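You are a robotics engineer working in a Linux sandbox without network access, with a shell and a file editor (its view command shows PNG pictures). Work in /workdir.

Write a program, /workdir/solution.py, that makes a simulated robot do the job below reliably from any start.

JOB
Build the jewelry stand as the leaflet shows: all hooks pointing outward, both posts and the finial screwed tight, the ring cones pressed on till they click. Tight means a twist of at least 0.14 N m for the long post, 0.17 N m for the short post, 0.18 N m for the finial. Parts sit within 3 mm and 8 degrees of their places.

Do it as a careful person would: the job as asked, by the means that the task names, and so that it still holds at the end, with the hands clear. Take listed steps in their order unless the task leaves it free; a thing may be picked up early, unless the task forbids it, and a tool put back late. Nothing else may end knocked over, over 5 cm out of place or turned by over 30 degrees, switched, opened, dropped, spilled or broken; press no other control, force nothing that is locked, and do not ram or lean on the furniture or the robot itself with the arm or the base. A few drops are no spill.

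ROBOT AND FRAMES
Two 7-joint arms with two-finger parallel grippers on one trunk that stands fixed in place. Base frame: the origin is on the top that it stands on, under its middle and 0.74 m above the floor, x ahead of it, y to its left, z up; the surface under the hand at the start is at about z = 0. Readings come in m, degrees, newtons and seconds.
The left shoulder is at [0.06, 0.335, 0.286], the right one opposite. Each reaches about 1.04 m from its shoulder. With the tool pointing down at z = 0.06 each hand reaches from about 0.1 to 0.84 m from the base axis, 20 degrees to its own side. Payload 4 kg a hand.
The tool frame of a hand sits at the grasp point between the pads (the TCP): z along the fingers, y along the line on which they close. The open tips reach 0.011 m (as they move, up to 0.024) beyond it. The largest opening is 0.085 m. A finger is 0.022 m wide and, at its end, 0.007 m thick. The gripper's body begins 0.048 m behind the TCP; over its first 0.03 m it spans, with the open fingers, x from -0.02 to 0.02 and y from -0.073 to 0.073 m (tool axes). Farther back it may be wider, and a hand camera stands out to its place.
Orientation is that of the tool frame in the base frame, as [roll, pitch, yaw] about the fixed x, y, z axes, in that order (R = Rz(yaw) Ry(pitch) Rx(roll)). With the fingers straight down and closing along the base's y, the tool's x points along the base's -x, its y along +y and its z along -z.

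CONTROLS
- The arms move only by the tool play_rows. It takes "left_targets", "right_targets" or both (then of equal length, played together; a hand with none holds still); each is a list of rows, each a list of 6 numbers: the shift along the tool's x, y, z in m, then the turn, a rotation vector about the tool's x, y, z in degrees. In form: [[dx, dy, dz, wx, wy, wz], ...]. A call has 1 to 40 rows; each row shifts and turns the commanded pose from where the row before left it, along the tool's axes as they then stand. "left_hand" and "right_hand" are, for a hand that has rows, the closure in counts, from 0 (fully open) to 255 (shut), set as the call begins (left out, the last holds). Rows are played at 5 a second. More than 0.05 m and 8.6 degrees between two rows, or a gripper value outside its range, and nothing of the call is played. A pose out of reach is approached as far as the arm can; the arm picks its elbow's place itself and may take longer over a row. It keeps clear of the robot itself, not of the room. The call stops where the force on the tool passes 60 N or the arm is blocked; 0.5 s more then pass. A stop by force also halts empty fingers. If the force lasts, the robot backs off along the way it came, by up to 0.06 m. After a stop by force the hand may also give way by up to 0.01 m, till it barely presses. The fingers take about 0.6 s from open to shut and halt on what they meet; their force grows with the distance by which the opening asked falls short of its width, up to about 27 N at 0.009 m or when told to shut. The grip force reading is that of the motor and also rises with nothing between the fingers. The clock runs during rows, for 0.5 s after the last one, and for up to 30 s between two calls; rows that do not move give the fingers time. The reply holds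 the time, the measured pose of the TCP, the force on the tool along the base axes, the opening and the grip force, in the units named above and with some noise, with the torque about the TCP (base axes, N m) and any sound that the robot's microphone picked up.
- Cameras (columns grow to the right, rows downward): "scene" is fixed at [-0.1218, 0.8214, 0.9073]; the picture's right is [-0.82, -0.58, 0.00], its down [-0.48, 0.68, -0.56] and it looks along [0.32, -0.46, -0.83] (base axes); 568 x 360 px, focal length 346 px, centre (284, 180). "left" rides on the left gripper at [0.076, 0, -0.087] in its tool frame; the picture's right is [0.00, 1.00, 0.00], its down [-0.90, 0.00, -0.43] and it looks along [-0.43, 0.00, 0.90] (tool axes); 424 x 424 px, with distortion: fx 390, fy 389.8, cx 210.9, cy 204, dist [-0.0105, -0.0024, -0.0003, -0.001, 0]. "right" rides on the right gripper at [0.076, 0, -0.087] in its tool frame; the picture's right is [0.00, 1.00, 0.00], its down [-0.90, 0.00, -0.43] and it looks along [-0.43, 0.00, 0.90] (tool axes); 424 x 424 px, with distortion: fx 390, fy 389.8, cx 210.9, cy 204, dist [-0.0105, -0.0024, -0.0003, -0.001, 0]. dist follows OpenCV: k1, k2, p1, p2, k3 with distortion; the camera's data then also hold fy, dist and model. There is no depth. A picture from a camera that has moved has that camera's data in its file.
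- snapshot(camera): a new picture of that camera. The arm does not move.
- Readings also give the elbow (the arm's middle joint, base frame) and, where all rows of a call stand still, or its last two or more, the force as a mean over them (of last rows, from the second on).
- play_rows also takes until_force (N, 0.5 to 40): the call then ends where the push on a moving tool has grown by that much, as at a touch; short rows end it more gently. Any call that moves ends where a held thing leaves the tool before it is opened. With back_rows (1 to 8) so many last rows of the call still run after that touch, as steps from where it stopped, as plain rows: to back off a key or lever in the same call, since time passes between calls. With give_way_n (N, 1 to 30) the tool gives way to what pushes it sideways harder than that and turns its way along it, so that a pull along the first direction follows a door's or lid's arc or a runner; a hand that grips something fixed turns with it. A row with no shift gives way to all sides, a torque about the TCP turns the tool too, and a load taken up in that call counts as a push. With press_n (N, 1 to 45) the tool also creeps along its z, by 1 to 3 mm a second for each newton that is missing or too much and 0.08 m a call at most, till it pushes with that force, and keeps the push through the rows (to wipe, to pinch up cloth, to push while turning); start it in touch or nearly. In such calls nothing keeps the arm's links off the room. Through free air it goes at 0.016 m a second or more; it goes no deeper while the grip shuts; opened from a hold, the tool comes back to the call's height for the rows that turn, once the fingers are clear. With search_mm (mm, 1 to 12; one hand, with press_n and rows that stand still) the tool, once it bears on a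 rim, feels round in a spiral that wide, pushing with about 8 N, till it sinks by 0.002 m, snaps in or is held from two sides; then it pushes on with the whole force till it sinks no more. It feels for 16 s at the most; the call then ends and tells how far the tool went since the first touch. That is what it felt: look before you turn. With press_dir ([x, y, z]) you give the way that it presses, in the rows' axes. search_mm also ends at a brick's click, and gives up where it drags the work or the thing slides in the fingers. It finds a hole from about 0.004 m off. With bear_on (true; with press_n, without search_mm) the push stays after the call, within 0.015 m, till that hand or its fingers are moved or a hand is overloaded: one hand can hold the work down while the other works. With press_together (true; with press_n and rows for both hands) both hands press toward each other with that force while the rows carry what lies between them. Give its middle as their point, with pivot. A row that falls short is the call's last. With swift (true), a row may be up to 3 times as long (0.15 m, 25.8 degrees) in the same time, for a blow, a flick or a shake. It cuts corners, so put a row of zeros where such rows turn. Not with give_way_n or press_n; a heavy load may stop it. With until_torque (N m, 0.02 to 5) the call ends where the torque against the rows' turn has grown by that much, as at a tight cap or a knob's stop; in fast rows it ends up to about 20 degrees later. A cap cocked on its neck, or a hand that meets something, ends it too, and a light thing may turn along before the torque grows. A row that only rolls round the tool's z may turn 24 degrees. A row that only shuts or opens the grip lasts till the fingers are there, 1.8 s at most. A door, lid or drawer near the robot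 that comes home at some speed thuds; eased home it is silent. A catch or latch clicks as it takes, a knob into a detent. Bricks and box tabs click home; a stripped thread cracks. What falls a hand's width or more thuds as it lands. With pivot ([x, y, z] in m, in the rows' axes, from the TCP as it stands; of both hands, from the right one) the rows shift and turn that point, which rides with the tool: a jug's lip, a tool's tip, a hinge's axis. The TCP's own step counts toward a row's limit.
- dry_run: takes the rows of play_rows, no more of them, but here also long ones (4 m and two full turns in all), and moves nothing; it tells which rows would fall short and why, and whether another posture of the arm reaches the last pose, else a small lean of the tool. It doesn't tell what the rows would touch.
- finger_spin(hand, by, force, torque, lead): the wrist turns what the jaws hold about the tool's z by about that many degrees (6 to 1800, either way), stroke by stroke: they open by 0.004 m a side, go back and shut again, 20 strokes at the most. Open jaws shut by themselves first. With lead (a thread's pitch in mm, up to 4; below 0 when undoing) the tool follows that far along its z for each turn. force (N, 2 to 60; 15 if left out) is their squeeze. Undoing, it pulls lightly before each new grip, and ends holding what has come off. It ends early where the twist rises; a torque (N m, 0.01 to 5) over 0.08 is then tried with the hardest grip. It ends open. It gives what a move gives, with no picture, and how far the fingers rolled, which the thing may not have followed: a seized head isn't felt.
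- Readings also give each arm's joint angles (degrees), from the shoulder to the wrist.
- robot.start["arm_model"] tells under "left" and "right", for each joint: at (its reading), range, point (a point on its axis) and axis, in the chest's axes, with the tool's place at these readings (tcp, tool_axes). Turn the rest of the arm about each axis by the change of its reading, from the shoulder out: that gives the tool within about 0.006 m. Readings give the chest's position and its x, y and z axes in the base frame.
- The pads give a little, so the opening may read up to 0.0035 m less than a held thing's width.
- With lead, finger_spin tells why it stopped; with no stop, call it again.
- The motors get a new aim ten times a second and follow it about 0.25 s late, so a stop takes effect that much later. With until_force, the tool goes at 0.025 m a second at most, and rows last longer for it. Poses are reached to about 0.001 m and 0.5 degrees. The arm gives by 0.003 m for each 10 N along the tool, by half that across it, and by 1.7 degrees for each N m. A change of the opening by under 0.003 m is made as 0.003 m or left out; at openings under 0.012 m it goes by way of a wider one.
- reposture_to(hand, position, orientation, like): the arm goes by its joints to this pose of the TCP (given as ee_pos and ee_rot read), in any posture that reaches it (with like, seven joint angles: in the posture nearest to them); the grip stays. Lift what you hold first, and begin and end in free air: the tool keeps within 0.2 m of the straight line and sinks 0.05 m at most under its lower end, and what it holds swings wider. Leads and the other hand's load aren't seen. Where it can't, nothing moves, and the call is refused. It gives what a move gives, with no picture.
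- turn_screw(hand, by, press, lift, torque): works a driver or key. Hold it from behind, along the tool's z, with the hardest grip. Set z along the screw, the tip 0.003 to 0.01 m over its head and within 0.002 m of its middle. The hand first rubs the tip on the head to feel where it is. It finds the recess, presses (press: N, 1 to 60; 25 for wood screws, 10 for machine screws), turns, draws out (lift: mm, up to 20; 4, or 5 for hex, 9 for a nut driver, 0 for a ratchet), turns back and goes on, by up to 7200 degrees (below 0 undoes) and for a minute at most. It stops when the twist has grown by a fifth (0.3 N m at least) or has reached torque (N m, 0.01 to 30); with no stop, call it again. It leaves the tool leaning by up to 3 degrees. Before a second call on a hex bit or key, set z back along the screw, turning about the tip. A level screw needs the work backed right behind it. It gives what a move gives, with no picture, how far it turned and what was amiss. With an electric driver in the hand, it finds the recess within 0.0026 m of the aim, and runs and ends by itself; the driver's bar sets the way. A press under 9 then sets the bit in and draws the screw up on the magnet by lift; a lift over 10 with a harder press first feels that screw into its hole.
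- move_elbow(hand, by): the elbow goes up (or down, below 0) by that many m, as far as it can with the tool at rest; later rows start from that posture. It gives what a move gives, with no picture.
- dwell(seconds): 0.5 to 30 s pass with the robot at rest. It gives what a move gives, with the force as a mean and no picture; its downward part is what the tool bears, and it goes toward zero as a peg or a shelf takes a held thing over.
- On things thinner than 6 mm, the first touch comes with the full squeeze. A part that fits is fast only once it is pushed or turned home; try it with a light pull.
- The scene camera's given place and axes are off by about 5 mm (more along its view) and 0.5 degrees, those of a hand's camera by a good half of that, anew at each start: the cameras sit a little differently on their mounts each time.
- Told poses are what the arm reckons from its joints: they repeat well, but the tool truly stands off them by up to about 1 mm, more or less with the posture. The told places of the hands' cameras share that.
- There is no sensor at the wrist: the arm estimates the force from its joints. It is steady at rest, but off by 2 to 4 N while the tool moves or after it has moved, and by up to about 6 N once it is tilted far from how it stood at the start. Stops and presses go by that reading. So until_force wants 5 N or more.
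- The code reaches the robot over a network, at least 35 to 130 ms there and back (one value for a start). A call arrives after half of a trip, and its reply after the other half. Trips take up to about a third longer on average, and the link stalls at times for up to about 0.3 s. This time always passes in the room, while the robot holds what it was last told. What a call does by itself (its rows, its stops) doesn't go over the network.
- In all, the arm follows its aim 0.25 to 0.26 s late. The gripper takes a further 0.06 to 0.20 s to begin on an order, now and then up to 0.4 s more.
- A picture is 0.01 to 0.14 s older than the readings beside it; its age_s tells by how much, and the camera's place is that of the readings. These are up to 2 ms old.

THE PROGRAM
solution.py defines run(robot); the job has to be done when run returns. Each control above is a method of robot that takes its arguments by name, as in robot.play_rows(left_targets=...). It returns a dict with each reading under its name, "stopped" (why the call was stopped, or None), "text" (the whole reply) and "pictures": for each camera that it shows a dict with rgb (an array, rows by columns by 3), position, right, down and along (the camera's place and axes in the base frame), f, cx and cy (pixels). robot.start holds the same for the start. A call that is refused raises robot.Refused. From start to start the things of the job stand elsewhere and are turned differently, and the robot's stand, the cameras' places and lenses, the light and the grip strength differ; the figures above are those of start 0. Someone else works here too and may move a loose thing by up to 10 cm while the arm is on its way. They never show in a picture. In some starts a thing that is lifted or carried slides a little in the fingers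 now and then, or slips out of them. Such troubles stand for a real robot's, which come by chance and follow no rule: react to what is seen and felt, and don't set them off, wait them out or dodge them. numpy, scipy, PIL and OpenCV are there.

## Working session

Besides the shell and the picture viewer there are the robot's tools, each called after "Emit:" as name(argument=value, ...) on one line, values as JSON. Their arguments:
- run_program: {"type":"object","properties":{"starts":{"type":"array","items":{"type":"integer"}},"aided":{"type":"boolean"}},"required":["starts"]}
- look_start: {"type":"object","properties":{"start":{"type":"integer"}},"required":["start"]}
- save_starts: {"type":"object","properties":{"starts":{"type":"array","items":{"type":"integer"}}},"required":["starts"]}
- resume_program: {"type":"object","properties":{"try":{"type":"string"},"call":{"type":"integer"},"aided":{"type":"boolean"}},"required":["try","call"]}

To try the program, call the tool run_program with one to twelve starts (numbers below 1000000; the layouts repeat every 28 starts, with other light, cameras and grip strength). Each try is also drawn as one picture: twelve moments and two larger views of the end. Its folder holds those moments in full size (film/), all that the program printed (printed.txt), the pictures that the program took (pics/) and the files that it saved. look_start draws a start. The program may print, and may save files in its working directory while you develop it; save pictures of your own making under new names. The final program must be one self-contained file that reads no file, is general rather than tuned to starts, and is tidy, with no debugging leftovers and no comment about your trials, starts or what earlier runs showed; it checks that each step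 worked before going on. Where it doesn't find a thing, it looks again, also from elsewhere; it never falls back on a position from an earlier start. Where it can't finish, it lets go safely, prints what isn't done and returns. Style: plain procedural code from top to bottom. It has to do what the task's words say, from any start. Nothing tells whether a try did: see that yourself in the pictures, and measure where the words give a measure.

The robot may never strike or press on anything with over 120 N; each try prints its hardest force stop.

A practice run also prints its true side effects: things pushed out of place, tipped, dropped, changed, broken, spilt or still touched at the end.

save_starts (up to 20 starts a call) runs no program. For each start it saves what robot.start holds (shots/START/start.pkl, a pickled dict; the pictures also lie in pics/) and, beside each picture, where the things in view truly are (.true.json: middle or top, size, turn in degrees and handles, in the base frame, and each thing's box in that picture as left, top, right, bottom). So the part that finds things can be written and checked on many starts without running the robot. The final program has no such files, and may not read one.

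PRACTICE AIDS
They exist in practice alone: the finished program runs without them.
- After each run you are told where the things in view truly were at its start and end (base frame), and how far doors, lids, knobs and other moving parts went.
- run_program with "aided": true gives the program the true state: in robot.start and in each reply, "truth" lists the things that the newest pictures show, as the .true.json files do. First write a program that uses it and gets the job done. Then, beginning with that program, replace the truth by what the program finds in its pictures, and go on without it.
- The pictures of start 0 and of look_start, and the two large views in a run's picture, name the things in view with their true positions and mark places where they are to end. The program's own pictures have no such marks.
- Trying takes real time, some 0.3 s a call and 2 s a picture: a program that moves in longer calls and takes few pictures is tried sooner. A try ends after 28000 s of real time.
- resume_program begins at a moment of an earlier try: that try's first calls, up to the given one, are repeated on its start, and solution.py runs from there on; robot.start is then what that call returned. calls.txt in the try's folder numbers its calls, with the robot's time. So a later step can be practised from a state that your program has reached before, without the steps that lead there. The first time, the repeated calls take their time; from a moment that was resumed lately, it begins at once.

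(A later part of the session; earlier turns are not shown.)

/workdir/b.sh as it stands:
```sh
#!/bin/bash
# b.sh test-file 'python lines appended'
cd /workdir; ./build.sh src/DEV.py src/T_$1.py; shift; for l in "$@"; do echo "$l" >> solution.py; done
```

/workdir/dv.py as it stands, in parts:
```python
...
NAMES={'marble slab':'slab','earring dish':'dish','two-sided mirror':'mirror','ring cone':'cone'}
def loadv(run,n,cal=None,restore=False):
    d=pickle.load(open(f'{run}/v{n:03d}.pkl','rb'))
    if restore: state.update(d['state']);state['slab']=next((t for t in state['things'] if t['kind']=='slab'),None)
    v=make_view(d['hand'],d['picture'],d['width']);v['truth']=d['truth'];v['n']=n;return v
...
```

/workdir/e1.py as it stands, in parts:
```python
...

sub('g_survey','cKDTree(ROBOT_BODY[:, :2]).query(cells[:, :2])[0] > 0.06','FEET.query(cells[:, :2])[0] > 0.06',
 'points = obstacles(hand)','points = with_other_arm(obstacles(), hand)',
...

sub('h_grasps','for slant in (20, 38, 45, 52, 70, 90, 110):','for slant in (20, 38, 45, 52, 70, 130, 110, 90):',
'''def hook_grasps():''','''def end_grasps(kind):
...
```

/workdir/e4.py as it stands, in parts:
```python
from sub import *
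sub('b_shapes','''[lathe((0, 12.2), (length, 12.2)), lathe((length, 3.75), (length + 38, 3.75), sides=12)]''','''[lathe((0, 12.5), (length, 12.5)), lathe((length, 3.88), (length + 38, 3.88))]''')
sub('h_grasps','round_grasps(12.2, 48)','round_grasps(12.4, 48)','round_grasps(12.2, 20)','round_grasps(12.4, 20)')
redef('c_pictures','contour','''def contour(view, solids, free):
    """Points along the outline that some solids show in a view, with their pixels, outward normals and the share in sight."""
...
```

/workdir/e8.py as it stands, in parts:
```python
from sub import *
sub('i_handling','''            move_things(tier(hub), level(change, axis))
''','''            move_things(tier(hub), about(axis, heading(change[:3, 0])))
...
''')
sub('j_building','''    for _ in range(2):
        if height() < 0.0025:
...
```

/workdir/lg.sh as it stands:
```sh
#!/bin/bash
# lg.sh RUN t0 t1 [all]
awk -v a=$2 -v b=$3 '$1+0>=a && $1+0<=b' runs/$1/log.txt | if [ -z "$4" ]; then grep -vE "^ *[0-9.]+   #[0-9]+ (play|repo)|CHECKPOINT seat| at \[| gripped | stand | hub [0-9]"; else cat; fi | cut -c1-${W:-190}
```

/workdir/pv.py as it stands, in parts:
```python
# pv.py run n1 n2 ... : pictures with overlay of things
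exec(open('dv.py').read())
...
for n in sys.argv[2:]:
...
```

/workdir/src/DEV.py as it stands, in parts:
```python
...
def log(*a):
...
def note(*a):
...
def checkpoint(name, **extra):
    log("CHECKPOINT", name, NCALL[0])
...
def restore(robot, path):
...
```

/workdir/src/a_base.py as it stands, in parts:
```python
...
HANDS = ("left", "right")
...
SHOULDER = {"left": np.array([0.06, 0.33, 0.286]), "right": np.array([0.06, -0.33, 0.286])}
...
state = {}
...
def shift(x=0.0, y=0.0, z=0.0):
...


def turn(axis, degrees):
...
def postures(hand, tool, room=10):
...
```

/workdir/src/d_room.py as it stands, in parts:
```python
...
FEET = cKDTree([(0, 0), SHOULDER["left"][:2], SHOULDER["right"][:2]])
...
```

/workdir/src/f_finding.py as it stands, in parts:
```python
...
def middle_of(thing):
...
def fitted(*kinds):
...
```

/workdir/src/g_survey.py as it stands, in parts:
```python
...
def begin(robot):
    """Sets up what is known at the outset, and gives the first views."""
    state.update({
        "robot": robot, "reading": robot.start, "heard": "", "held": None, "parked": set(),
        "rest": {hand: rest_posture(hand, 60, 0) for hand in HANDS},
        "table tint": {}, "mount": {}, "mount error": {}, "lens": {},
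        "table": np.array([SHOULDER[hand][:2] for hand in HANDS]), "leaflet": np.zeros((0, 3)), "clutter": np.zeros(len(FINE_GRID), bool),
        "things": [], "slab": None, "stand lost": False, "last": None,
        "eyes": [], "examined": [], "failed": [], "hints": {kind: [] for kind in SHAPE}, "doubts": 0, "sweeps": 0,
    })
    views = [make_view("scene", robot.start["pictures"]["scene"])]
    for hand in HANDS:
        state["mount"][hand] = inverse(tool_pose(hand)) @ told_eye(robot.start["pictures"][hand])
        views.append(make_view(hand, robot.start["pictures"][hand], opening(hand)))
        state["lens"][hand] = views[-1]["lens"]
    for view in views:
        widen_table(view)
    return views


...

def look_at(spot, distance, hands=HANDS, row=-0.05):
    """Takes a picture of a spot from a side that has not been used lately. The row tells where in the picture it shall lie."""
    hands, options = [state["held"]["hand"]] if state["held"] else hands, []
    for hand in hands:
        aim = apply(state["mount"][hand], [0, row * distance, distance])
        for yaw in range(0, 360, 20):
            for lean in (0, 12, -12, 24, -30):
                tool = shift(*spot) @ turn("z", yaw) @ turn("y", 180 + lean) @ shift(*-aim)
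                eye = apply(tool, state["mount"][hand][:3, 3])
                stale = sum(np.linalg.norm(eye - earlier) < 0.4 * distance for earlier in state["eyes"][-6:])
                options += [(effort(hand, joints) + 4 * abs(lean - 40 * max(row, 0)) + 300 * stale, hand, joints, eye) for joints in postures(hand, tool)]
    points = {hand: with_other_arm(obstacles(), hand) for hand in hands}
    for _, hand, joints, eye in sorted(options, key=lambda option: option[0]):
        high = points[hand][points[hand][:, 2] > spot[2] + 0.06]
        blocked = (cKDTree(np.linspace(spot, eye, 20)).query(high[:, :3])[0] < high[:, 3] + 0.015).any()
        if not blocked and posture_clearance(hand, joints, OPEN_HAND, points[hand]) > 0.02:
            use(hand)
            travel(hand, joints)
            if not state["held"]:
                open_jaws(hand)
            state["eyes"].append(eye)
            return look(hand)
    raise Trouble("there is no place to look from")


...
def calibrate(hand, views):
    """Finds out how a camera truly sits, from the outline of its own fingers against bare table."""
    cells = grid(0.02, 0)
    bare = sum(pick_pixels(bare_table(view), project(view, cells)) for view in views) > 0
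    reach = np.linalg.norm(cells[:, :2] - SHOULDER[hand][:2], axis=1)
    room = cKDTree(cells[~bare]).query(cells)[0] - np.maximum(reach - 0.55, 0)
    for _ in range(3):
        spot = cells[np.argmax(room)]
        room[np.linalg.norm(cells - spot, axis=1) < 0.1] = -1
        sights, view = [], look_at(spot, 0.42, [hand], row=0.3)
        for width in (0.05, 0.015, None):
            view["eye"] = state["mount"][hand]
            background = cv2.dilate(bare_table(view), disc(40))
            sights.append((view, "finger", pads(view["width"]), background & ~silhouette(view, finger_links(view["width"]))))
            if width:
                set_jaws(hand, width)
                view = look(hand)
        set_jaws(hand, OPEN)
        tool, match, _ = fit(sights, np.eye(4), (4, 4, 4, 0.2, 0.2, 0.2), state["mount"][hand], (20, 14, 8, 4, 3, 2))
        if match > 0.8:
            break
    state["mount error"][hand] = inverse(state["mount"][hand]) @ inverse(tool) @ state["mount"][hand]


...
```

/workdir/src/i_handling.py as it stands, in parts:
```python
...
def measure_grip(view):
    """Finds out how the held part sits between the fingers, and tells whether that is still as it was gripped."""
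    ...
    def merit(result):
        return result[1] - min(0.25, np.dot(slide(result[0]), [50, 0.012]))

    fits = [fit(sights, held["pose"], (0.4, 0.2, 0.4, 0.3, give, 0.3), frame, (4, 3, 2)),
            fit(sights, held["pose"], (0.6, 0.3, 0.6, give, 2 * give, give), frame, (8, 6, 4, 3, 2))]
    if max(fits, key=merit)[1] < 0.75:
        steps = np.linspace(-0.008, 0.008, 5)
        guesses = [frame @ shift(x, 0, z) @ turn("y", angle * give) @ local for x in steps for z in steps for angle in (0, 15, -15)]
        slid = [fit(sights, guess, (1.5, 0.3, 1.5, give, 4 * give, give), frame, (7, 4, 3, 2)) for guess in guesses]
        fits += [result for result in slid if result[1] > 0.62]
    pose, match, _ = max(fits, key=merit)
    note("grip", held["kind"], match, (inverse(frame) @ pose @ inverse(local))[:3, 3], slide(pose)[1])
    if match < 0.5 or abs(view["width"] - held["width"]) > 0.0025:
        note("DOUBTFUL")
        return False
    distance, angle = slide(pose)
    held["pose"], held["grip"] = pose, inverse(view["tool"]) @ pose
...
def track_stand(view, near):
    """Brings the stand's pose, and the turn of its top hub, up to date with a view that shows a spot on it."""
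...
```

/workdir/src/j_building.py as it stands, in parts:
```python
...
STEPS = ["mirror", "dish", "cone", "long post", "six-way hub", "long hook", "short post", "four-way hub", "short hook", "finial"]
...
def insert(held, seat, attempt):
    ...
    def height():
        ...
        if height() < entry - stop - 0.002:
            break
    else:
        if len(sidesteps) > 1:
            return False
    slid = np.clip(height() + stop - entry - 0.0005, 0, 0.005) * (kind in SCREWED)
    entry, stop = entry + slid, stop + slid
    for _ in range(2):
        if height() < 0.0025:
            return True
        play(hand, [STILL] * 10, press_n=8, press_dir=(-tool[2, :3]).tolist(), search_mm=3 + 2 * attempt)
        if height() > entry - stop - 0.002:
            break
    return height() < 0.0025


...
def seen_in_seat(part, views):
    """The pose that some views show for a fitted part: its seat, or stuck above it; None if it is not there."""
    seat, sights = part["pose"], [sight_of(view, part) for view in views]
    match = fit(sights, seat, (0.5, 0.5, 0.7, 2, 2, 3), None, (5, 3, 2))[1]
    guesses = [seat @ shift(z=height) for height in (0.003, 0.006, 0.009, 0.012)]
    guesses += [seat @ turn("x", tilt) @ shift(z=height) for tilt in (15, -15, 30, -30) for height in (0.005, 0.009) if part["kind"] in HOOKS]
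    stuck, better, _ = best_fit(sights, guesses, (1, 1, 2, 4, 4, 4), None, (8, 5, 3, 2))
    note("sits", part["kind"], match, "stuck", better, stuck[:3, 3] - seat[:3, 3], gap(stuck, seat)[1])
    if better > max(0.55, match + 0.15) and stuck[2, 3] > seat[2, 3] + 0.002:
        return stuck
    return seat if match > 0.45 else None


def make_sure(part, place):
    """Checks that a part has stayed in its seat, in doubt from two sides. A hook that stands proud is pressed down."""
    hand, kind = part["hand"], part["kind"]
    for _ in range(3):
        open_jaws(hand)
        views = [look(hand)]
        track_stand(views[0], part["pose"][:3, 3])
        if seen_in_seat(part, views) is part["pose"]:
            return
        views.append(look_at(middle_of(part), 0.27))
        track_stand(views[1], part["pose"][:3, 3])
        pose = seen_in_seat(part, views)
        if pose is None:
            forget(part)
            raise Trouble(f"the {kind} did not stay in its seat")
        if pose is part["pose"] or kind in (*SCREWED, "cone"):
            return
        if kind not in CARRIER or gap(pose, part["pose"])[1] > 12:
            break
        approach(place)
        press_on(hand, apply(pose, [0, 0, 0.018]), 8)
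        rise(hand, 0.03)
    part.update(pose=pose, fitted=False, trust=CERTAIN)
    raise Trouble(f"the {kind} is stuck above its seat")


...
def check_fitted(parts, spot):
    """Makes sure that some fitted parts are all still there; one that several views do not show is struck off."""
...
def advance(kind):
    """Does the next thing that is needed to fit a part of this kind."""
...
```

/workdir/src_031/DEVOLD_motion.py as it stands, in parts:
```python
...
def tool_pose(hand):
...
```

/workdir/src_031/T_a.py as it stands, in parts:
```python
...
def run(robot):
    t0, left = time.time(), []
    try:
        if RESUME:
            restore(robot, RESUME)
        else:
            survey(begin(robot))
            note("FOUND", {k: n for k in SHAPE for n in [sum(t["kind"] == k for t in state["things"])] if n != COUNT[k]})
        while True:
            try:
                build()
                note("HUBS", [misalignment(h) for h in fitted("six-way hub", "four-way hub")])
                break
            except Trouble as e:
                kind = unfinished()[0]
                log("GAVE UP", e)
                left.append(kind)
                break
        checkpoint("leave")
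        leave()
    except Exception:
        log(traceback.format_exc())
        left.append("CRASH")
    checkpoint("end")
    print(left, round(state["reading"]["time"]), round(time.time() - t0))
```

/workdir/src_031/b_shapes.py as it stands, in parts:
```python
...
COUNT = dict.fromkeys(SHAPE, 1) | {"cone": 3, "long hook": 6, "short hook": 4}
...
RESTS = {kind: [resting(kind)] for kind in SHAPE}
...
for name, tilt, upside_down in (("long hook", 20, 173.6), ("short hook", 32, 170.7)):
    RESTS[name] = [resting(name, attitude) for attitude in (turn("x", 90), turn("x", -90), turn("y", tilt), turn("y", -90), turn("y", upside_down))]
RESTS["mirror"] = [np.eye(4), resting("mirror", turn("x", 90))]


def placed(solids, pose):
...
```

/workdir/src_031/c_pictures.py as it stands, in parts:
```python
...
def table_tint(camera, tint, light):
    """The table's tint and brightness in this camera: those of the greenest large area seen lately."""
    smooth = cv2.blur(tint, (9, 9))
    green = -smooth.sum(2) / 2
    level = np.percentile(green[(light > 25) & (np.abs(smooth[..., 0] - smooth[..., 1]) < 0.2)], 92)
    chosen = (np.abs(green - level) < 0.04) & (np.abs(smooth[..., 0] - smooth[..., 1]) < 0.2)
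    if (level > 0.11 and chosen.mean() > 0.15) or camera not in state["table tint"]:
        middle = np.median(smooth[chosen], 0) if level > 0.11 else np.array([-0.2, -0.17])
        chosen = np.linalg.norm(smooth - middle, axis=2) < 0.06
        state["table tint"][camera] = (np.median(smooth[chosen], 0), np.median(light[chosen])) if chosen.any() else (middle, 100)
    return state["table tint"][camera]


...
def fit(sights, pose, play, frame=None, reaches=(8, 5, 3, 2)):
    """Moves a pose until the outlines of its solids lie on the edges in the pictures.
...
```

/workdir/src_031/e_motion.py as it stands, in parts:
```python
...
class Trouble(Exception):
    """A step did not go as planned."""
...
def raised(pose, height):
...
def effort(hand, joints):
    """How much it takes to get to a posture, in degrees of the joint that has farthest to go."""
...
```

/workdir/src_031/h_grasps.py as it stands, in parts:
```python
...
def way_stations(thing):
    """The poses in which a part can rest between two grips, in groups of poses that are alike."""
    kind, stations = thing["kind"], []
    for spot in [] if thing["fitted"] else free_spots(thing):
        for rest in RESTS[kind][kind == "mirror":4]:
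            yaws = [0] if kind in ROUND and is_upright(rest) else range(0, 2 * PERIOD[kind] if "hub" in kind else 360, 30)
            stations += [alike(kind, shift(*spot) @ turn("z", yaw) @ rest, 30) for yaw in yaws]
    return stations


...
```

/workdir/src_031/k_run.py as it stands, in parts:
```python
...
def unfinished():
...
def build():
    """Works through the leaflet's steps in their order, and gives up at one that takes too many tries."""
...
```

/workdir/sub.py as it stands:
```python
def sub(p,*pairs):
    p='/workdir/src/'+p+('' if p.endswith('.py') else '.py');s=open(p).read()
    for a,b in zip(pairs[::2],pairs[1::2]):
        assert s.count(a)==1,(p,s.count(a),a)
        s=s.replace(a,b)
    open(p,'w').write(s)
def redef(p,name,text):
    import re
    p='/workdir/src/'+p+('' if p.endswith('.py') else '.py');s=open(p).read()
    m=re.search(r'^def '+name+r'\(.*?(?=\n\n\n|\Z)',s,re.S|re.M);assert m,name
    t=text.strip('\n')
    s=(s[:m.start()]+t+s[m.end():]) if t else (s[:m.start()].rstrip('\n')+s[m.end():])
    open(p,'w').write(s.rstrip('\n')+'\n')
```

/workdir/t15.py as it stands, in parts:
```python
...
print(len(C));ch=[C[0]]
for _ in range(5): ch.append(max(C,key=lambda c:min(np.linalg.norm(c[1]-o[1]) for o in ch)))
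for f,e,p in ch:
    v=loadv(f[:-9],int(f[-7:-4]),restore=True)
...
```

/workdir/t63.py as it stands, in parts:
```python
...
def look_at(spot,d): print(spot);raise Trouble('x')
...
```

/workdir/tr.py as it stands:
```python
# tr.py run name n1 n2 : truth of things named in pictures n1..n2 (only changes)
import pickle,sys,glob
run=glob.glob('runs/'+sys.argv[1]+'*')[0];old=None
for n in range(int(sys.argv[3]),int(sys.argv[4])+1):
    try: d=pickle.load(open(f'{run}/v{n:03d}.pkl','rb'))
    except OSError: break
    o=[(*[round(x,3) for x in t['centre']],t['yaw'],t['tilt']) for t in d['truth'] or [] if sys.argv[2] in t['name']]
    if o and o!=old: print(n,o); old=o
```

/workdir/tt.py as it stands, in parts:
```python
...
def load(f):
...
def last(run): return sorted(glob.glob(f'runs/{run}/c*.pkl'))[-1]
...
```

```bash
cd /workdir && python - <<'E'
from sub import *
sub('c_pictures','''    green = -smooth.sum(2) / 2
    level = np.percentile(green[(light > 25) & (np.abs(smooth[..., 0] - smooth[..., 1]) < 0.2)], 92)
    chosen = (np.abs(green - level) < 0.04) & (np.abs(smooth[..., 0] - smooth[..., 1]) < 0.2)
''','''    green = -smooth.mean(2) * (light > 25) * (np.abs(smooth[..., 0] - smooth[..., 1]) < 0.35)
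    level = np.percentile(green, 93)
    chosen = np.abs(green - level) < 0.04
''')
sub('g_survey','''"table": np.array([SHOULDER[hand][:2] for hand in HANDS]), ''','''"table": FEET.data, ''')
sub('b_shapes','(turn("x", 90), turn("x", -90), turn("y", tilt), turn("y", -90), turn("y", upside_down))','(turn("x", 90), turn("x", -90), turn("y", -90), turn("y", tilt), turn("y", upside_down))',
'''turn("x", 90))]
''','''turn("x", 90))]
STEADY_RESTS = RESTS | {"mirror": RESTS["mirror"][1:], "long hook": RESTS["long hook"][:4], "short hook": RESTS["short hook"][:3]}
''')
sub('h_grasps','RESTS[kind][kind == "mirror":4]','STEADY_RESTS[kind]')
sub('i_handling','''        slid = [fit(''','''        guesses += [raised(held["pose"], -sag) for sag in (0.012, 0.016, 0.02, 0.024)]
        slid = [fit(''')
sub('g_survey','def look_at(spot, distance, hands=HANDS, row=-0.05):','def look_at(spot, distance, hands=HANDS, row=-0.05, along=(0, 0, 0)):',
'''from a side that has not been used lately. The row tells where in the picture it shall lie."""''','''from a side that has not been used lately, or as nearly as it can along an axis.

    The row tells where in the picture the spot shall lie."""''',
'''                options += [(effort(hand, joints) + 4 * abs(lean - 40 * max(row, 0)) + 300 * stale, hand, joints, eye) for joints in postures(hand, tool)]
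''','''                cost = 4 * abs(lean - 40 * max(row, 0)) + 300 * stale - 1000 * abs((eye - spot) @ along) / distance
                options += [(cost + effort(hand, joints), hand, joints, eye) for joints in postures(hand, tool)]
''')
sub('j_building','''        if seen_in_seat(part, views) is part["pose"]:
            return
        views.append(look_at(middle_of(part), 0.27))
        track_stand(views[1], part["pose"][:3, 3])
        pose = seen_in_seat(part, views)
''','''        if kind == "mirror":
            views = [look_at(middle_of(part), 0.27, along=part["pose"][:3, 1])]
        elif seen_in_seat(part, views) is part["pose"]:
            return
        else:
            views.append(look_at(middle_of(part), 0.27))
        track_stand(views[-1], part["pose"][:3, 3])
        pose = seen_in_seat(part, views)
''','''in doubt from two sides. A hook''','''in doubt from two sides, the mirror by its face. A hook''',
'''    stuck, better, _''','''    guesses += [seat @ turn("y", tilt) @ shift(z=0.006) for tilt in (8, -8, 16, -16) if part["kind"] == "mirror"]
    stuck, better, _''',
'''        if height() < 0.0025:
            return True
''','''        if height() < 0.0025:
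            break
''','''    return height() < 0.0025
''','''    aside = np.linalg.norm((tool_pose(hand) @ held["grip"] - seat)[:2, 3])
    return height() < 0.0025 and (aside < 0.006 or "snap" in state["heard"])
''')
E
python t64.py | grep -E "share|scene|hand|r-b"; cat > t65.py <<'E'
exec(open('tt.py').read())
os.environ['V']='1'
run=sys.argv[1];load(last(run))
for n in sys.argv[2:]:
    v=loadv('runs/'+run,int(n),restore=True);h=state['held'];h['pose']=v['tool']@h['grip'];print(measure_grip(v),middle_of(h),[(t['centre'],t.get('tilt')) for t in v['truth'] if NAMES.get(t['name'],t['name'])==h['kind'] and np.linalg.norm(t['centre']-middle_of(h))<.06] if isinstance(v['truth'],list) else '')
E
python t65.py 032_start64 24 25; grep -h " at \[" runs/03*/log.txt runs/02[6-9]*/log.txt | tr -d '[]' | awk '$5<0.008{d=sqrt($3*$3+$4*$4); b[int(d*1000)]++} END{for(i=0;i<15;i++) printf "%d:%d ",i,b[i]}'; grep -B3 "sits badly" runs/03*/log.txt runs/02[6-9]*/log.txt | grep " grip " | cut -c6-120
```

```text
scene 109 [ -0.1926  -0.1997   0.0071   0.1962 102.3232   0.2822] [ 0.0424  0.0375  0.0736  0.0157 13.6222  0.0834]
  r-b [(65, -0.239), (1048, -0.159), (17, -0.149), (1016, -0.14), (1009, -0.135), (1033, 0.134), (1018, 0.142), (1049, 0.198)]
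  share [(1069, 0.097), (1002, 0.1), (1036, 0.102), (1045, 0.104), (1041, 0.107), (1043, 0.492), (1035, 0.513), (1015, 0.514)]
hand 218 [-0.1895 -0.2013  0.0119  0.1954 98.6583  0.5507] [ 0.0346  0.0367  0.0649  0.0148 13.2751  0.1361]
  r-b [(1016, -0.17), (19, -0.132), (1016, -0.129), (1009, -0.119), (1012, -0.119), (1071, 0.157), (1019, 0.166), (1018, 0.166)]
  share [(1067, 0.154), (1039, 0.158), (1035, 0.208), (1061, 0.253), (25, 0.255), (1049, 0.834), (1005, 0.836), (13, 0.839)]
grip mirror 0.9133333333333333 [-0.0015 -0.      0.0214] 0.4104647223001772
False [ 0.336  -0.1503  0.1069] [([0.336, -0.151, 0.097], 0)]
grip mirror 0.937888198757764 [ 0.0042 -0.0001  0.0099] 0.38410661926567713
False [ 0.3351 -0.1453  0.1157] [([0.335, -0.144, 0.107], 5)]
0:1767 1:338 2:23 3:4 4:2 5:2 6:0 7:2 8:0 9:2 10:0 11:0 12:0 13:0 14:0 030_start23/log.txt- 1767.1 grip short hook 0.7946 [0.0004 0.0001 0.0027] 1.295
030_start48/log.txt- 1535.3 grip four-way hub 0.8087 [-0.0001 -0.0001  0.0001] 12.4698
030_start48/log.txt- 1712.1 grip four-way hub 0.9444 [ 0.0014 -0.0001 -0.0006] 29.427
030_start48/log.txt- 1805.6 grip four-way hub 0.8722 [ 0.0002 -0.0002 -0.0002] 7.2042
031_start57/log.txt-  447.7 grip long post 0.4021 [-0.0001 -0.0001  0.0001] 0.9124
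031_start57/log.txt-  629.6 grip six-way hub 0.9097 [ 0.0009 -0.0001  0.0034] 0.7113
031_start57/log.txt- 1228.0 grip long hook 0.8662 [ 0.0001 -0.      0.0027] 4.071
031_start59/log.txt- 1339.2 grip short hook 0.697 [-0.0006  0.0001  0.0045] 2.091
031_start60/log.txt- 1332.5 grip four-way hub 0.9269 [-0.0002  0.0001  0.0027] 0.1617
031_start63/log.txt- 1451.0 grip four-way hub 0.9427 [0.0012 0.0001 0.0027] 0.6446
032_start72/log.txt-  623.2 grip long post 0.3478 [-0.0003 -0.     -0.0001] 0.6256
032_start72/log.txt- 1908.8 grip short hook 0.8768 [-0.0009 -0.0001  0.0034] 0.4974
032_start73/log.txt- 1692.7 grip short hook 0.767 [ 0.0044 -0.0001  0.0021] 2.0969
026_start4/log.txt-  181.2 grip dish 0.7092 [ 0.002  -0.      0.0071] 1.1648
027_start12/log.txt-  696.1 grip long hook 0.905 [0.0016 0.0001 0.002 ] 2.4088
027_start18/log.txt-  818.9 grip long hook 0.8745 [0.002  0.0001 0.0023] 2.483
027_start20/log.txt- 3664.1 grip short hook 0.6219 [ 0.0026  0.     -0.0012] 2.3788
027_start21/log.txt-  865.8 grip long hook 0.9333 [ 0.0011 -0.0001  0.0051] 7.1333
029_start12/log.txt- 2673.9 grip short hook 0.8239 [ 0.002  -0.0002  0.0024] 4.473
```

```bash
cd /workdir && grep -m1 "CHECKPOINT dish" runs/032_start64/log.txt; cat > src/T_m.py <<'E'
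RESUME = None
def run(robot):
    try:
        restore(robot, RESUME)
        try:
            make_sure(fitted("mirror")[0], None)
        except Trouble as e:
            log("TROUBLE", e)
        del STEPS[1:]
        STEPS.append("dish")
        globals()["cramped_part"] = lambda: None
        build()
    except Exception:
        log(traceback.format_exc())
E
n=$(grep -m1 "CHECKPOINT dish" runs/032_start64/log.txt | awk '{printf "%04d",$4}'); ./b.sh m "RESUME='/workdir/runs/032_start64/c$n.pkl'"
```

```text
  236.0 CHECKPOINT dish 87
2229 solution.py
```

Emit:
resume_program(try="032_start64", call=87, aided=true)

```text
start 64: the program ran to its end; ended at 295 s after 35 calls; force stops 0; side effects: none; picture: runs/038_start64/film.png
truly, at the start (base frame, m): marble slab middle [0.29, -0.25, 0.016], turned -90.0 degrees; earring dish middle [0.129, -0.09, 0.013], turned -11.0 degrees; six-way hub middle [0.576, -0.48, 0.013], turned -87.0 degrees; long hook middle [0.133, -0.675, 0.007], turned 175.0 degrees; long hook middle [0.247, -0.473, 0.009], turned 61.0 degrees; long hook middle [0.515, -0.695, 0.007], turned 24.0 degrees; long hook middle [0.45, -0.391, 0.007], turned 76.0 degrees; long hook middle [0.136, -0.501, 0.007], turned -73.0 degrees; four-way hub middle [0.461, -0.015, 0.013], turned -8.0 degrees; short hook middle [0.153, 0.209, 0.007], turned 104.0 degrees; short hook middle [0.188, 0.112, 0.007], turned 55.0 degrees; short hook middle [0.128, -0.002, 0.007], turned 51.0 degrees; ring cone middle [0.158, -0.384, 0.008], turned -152.0 degrees; ring cone middle [0.412, -0.558, 0.008], turned 36.0 degrees; ring cone middle [0.42, -0.643, 0.008], turned -178.0 degrees; long post middle [0.398, -0.292, 0.054], turned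 -106.0 degrees
truly, at the end (base frame, m): marble slab middle [0.29, -0.25, 0.016], turned -90.0 degrees; earring dish middle [0.262, -0.142, 0.031], turned -99.0 degrees; two-sided mirror middle [0.336, -0.15, 0.059], turned -90.0 degrees; six-way hub middle [0.576, -0.48, 0.013], turned -87.0 degrees; long hook middle [0.221, -0.565, 0.007], turned 30.0 degrees; long hook middle [0.133, -0.675, 0.007], turned 175.0 degrees; long hook middle [0.247, -0.473, 0.009], turned 61.0 degrees; long hook middle [0.515, -0.695, 0.007], turned 24.0 degrees; long hook middle [0.45, -0.391, 0.007], turned 76.0 degrees; long hook middle [0.136, -0.501, 0.007], turned -73.0 degrees; four-way hub middle [0.461, -0.015, 0.013], turned -8.0 degrees; short hook middle [0.153, 0.209, 0.007], turned 104.0 degrees; short hook middle [0.188, 0.112, 0.007], turned 55.0 degrees; short hook middle [0.128, -0.002, 0.007], turned 51.0 degrees; ring cone middle [0.158, -0.384, 0.008], turned -152.0 degrees; ring cone middle [0.412, -0.558, 0.008], turned 36.0 degrees
```

```bash
cd /workdir && ls runs | tail -1; ./lg.sh 033_start64 0 9999 | head -40; tail -5 runs/033_start64/log.txt | cut -c1-150
```

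```text
038_start64awk: fatal: cannot open file `runs/033_start64/log.txt' for reading: No such file or directory
tail: cannot open 'runs/033_start64/log.txt' for reading: No such file or directory
```

```bash
cd /workdir && ./lg.sh 038_start64 0 9999 | head -24; python tr.py 038_start64 "two-sided mirror" 27 40 | head -4; Z=1.2 python pv.py 038_start64 28 32;  ./b.sh a
```

```text
  236.0   #88 picture 27 right
  241.4   #90 picture 28 right
  241.4 sits mirror 0.2913 stuck 0.7212 [ 0.0004 -0.0006  0.0058] 9.0226
  241.4 TROUBLE the mirror is stuck above its seat
  241.4 CHECKPOINT mirror 90
  241.4 PLAN mirror [('r', [1], 0, 32, [0.33, -0.15]), ('r', [1], 0, 18, [0.33, -0.15])]
  247.3   #92 picture 29 right
  247.3 spot mirror 0.9859 0.5 [ 0.3357 -0.1505  0.0239]
  255.7 CHECKPOINT mirror 96
  257.5   #98 picture 30 right
  257.5 grip mirror 0.8844 [-0.0003 -0.0001 -0.0006] 0.0817
  268.4   #105 picture 31 right
  271.6   #107 picture 32 right
  271.6 sits mirror 0.744 stuck 0.6844 [0.0006 0.0001 0.0019] 3.4748
  271.6 CHECKPOINT dish 107
  271.6 PLAN dish [('r', [5], 0, 6, [0.13, -0.09]), ('r', [5], 0, 19, [0.26, -0.14])]
  274.6   #109 picture 33 right
  274.6 spot dish 0.8718 1.0 [ 0.1289 -0.0906 -0.0001]
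  282.3 CHECKPOINT dish 113
  285.1   #115 picture 34 right
  285.1 grip dish 0.8404 [-0.0005  0.0001 -0.0005] 0.3658
  295.1   #122 picture 35 right
  295.1 sits dish 0.8299 stuck 0.8402 [-0.0001  0.0001 -0.0008] 1.6309
27 [(0.336, -0.157, 0.065, -89.0, 11)]
30 [(0.334, -0.149, 0.119, -90.0, 2)]
31 [(0.336, -0.15, 0.059, -90.0, 0)]
2241 solution.py
```

View /workdir/tmp/a.png

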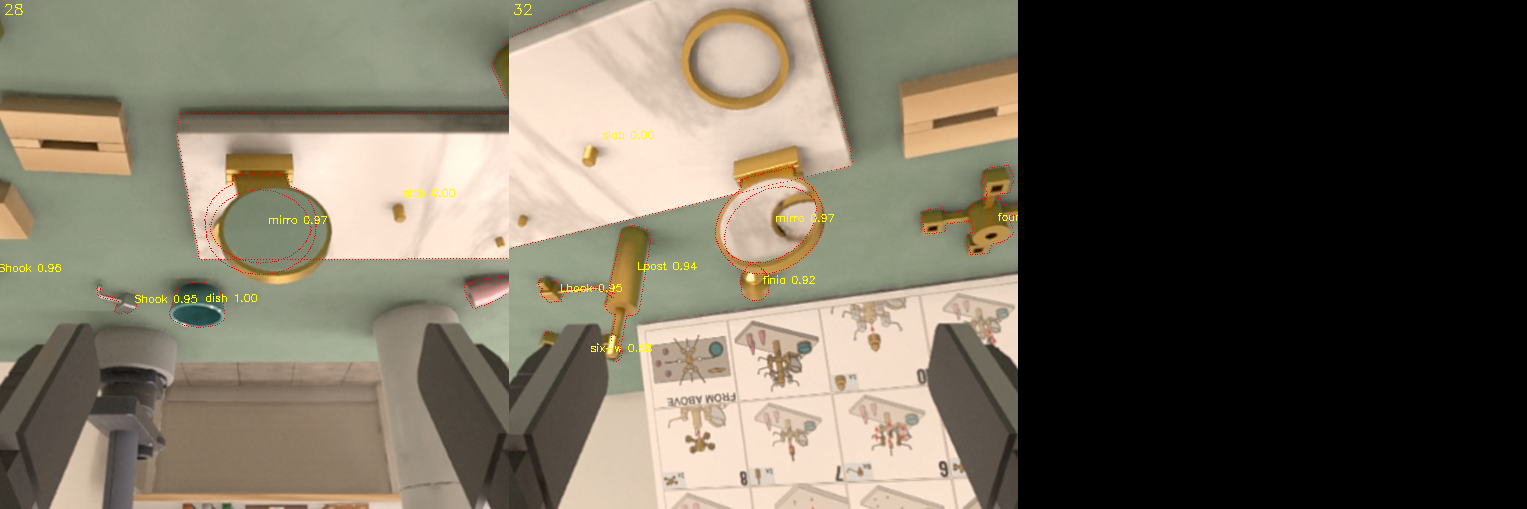

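```bash
cd /workdir && python - <<'E'
from sub import *
redef('k_run','build','''
def inspect_stand():
    """Makes sure that no part has been knocked out of its seat since it was fitted."""
    for kinds in (["mirror", "dish"], ["cone"], ["long hook"], ["short hook"]):
        check_fitted(fitted(*kinds), np.mean([middle_of(part) for part in fitted(*kinds)], 0))


def build():
    """Works through the leaflet's steps in their order, and gives up at one that takes too many tries."""
    tries = dict.fromkeys(STEPS, 0)
    while True:
        kind = (unfinished() or STEPS[-1:])[0]
        tries[kind] += 1
        if tries[kind] > 50 + 15 * COUNT[kind]:
            raise Trouble(f"no way was found to fit the {kind}")
        checkpoint(kind)
        try:
            if not unfinished():
                return inspect_stand()
            advance(kind)
        except Trouble as trouble:
            note("TROUBLE", trouble)
            tries[kind] += 3
''')
sub('j_building','''    for _ in range(3):
        view = look_at(spot, 0.3)''','''    for _ in range(5):
        view = look_at(spot, 0.3)''')
sub('T_a','kind = unfinished()[0]','kind = (unfinished() or ["look"])[0]')
E
python final.py; ./b.sh a
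```

```text
undefined set() 2148 lines; longest 163
2249 solution.py
```

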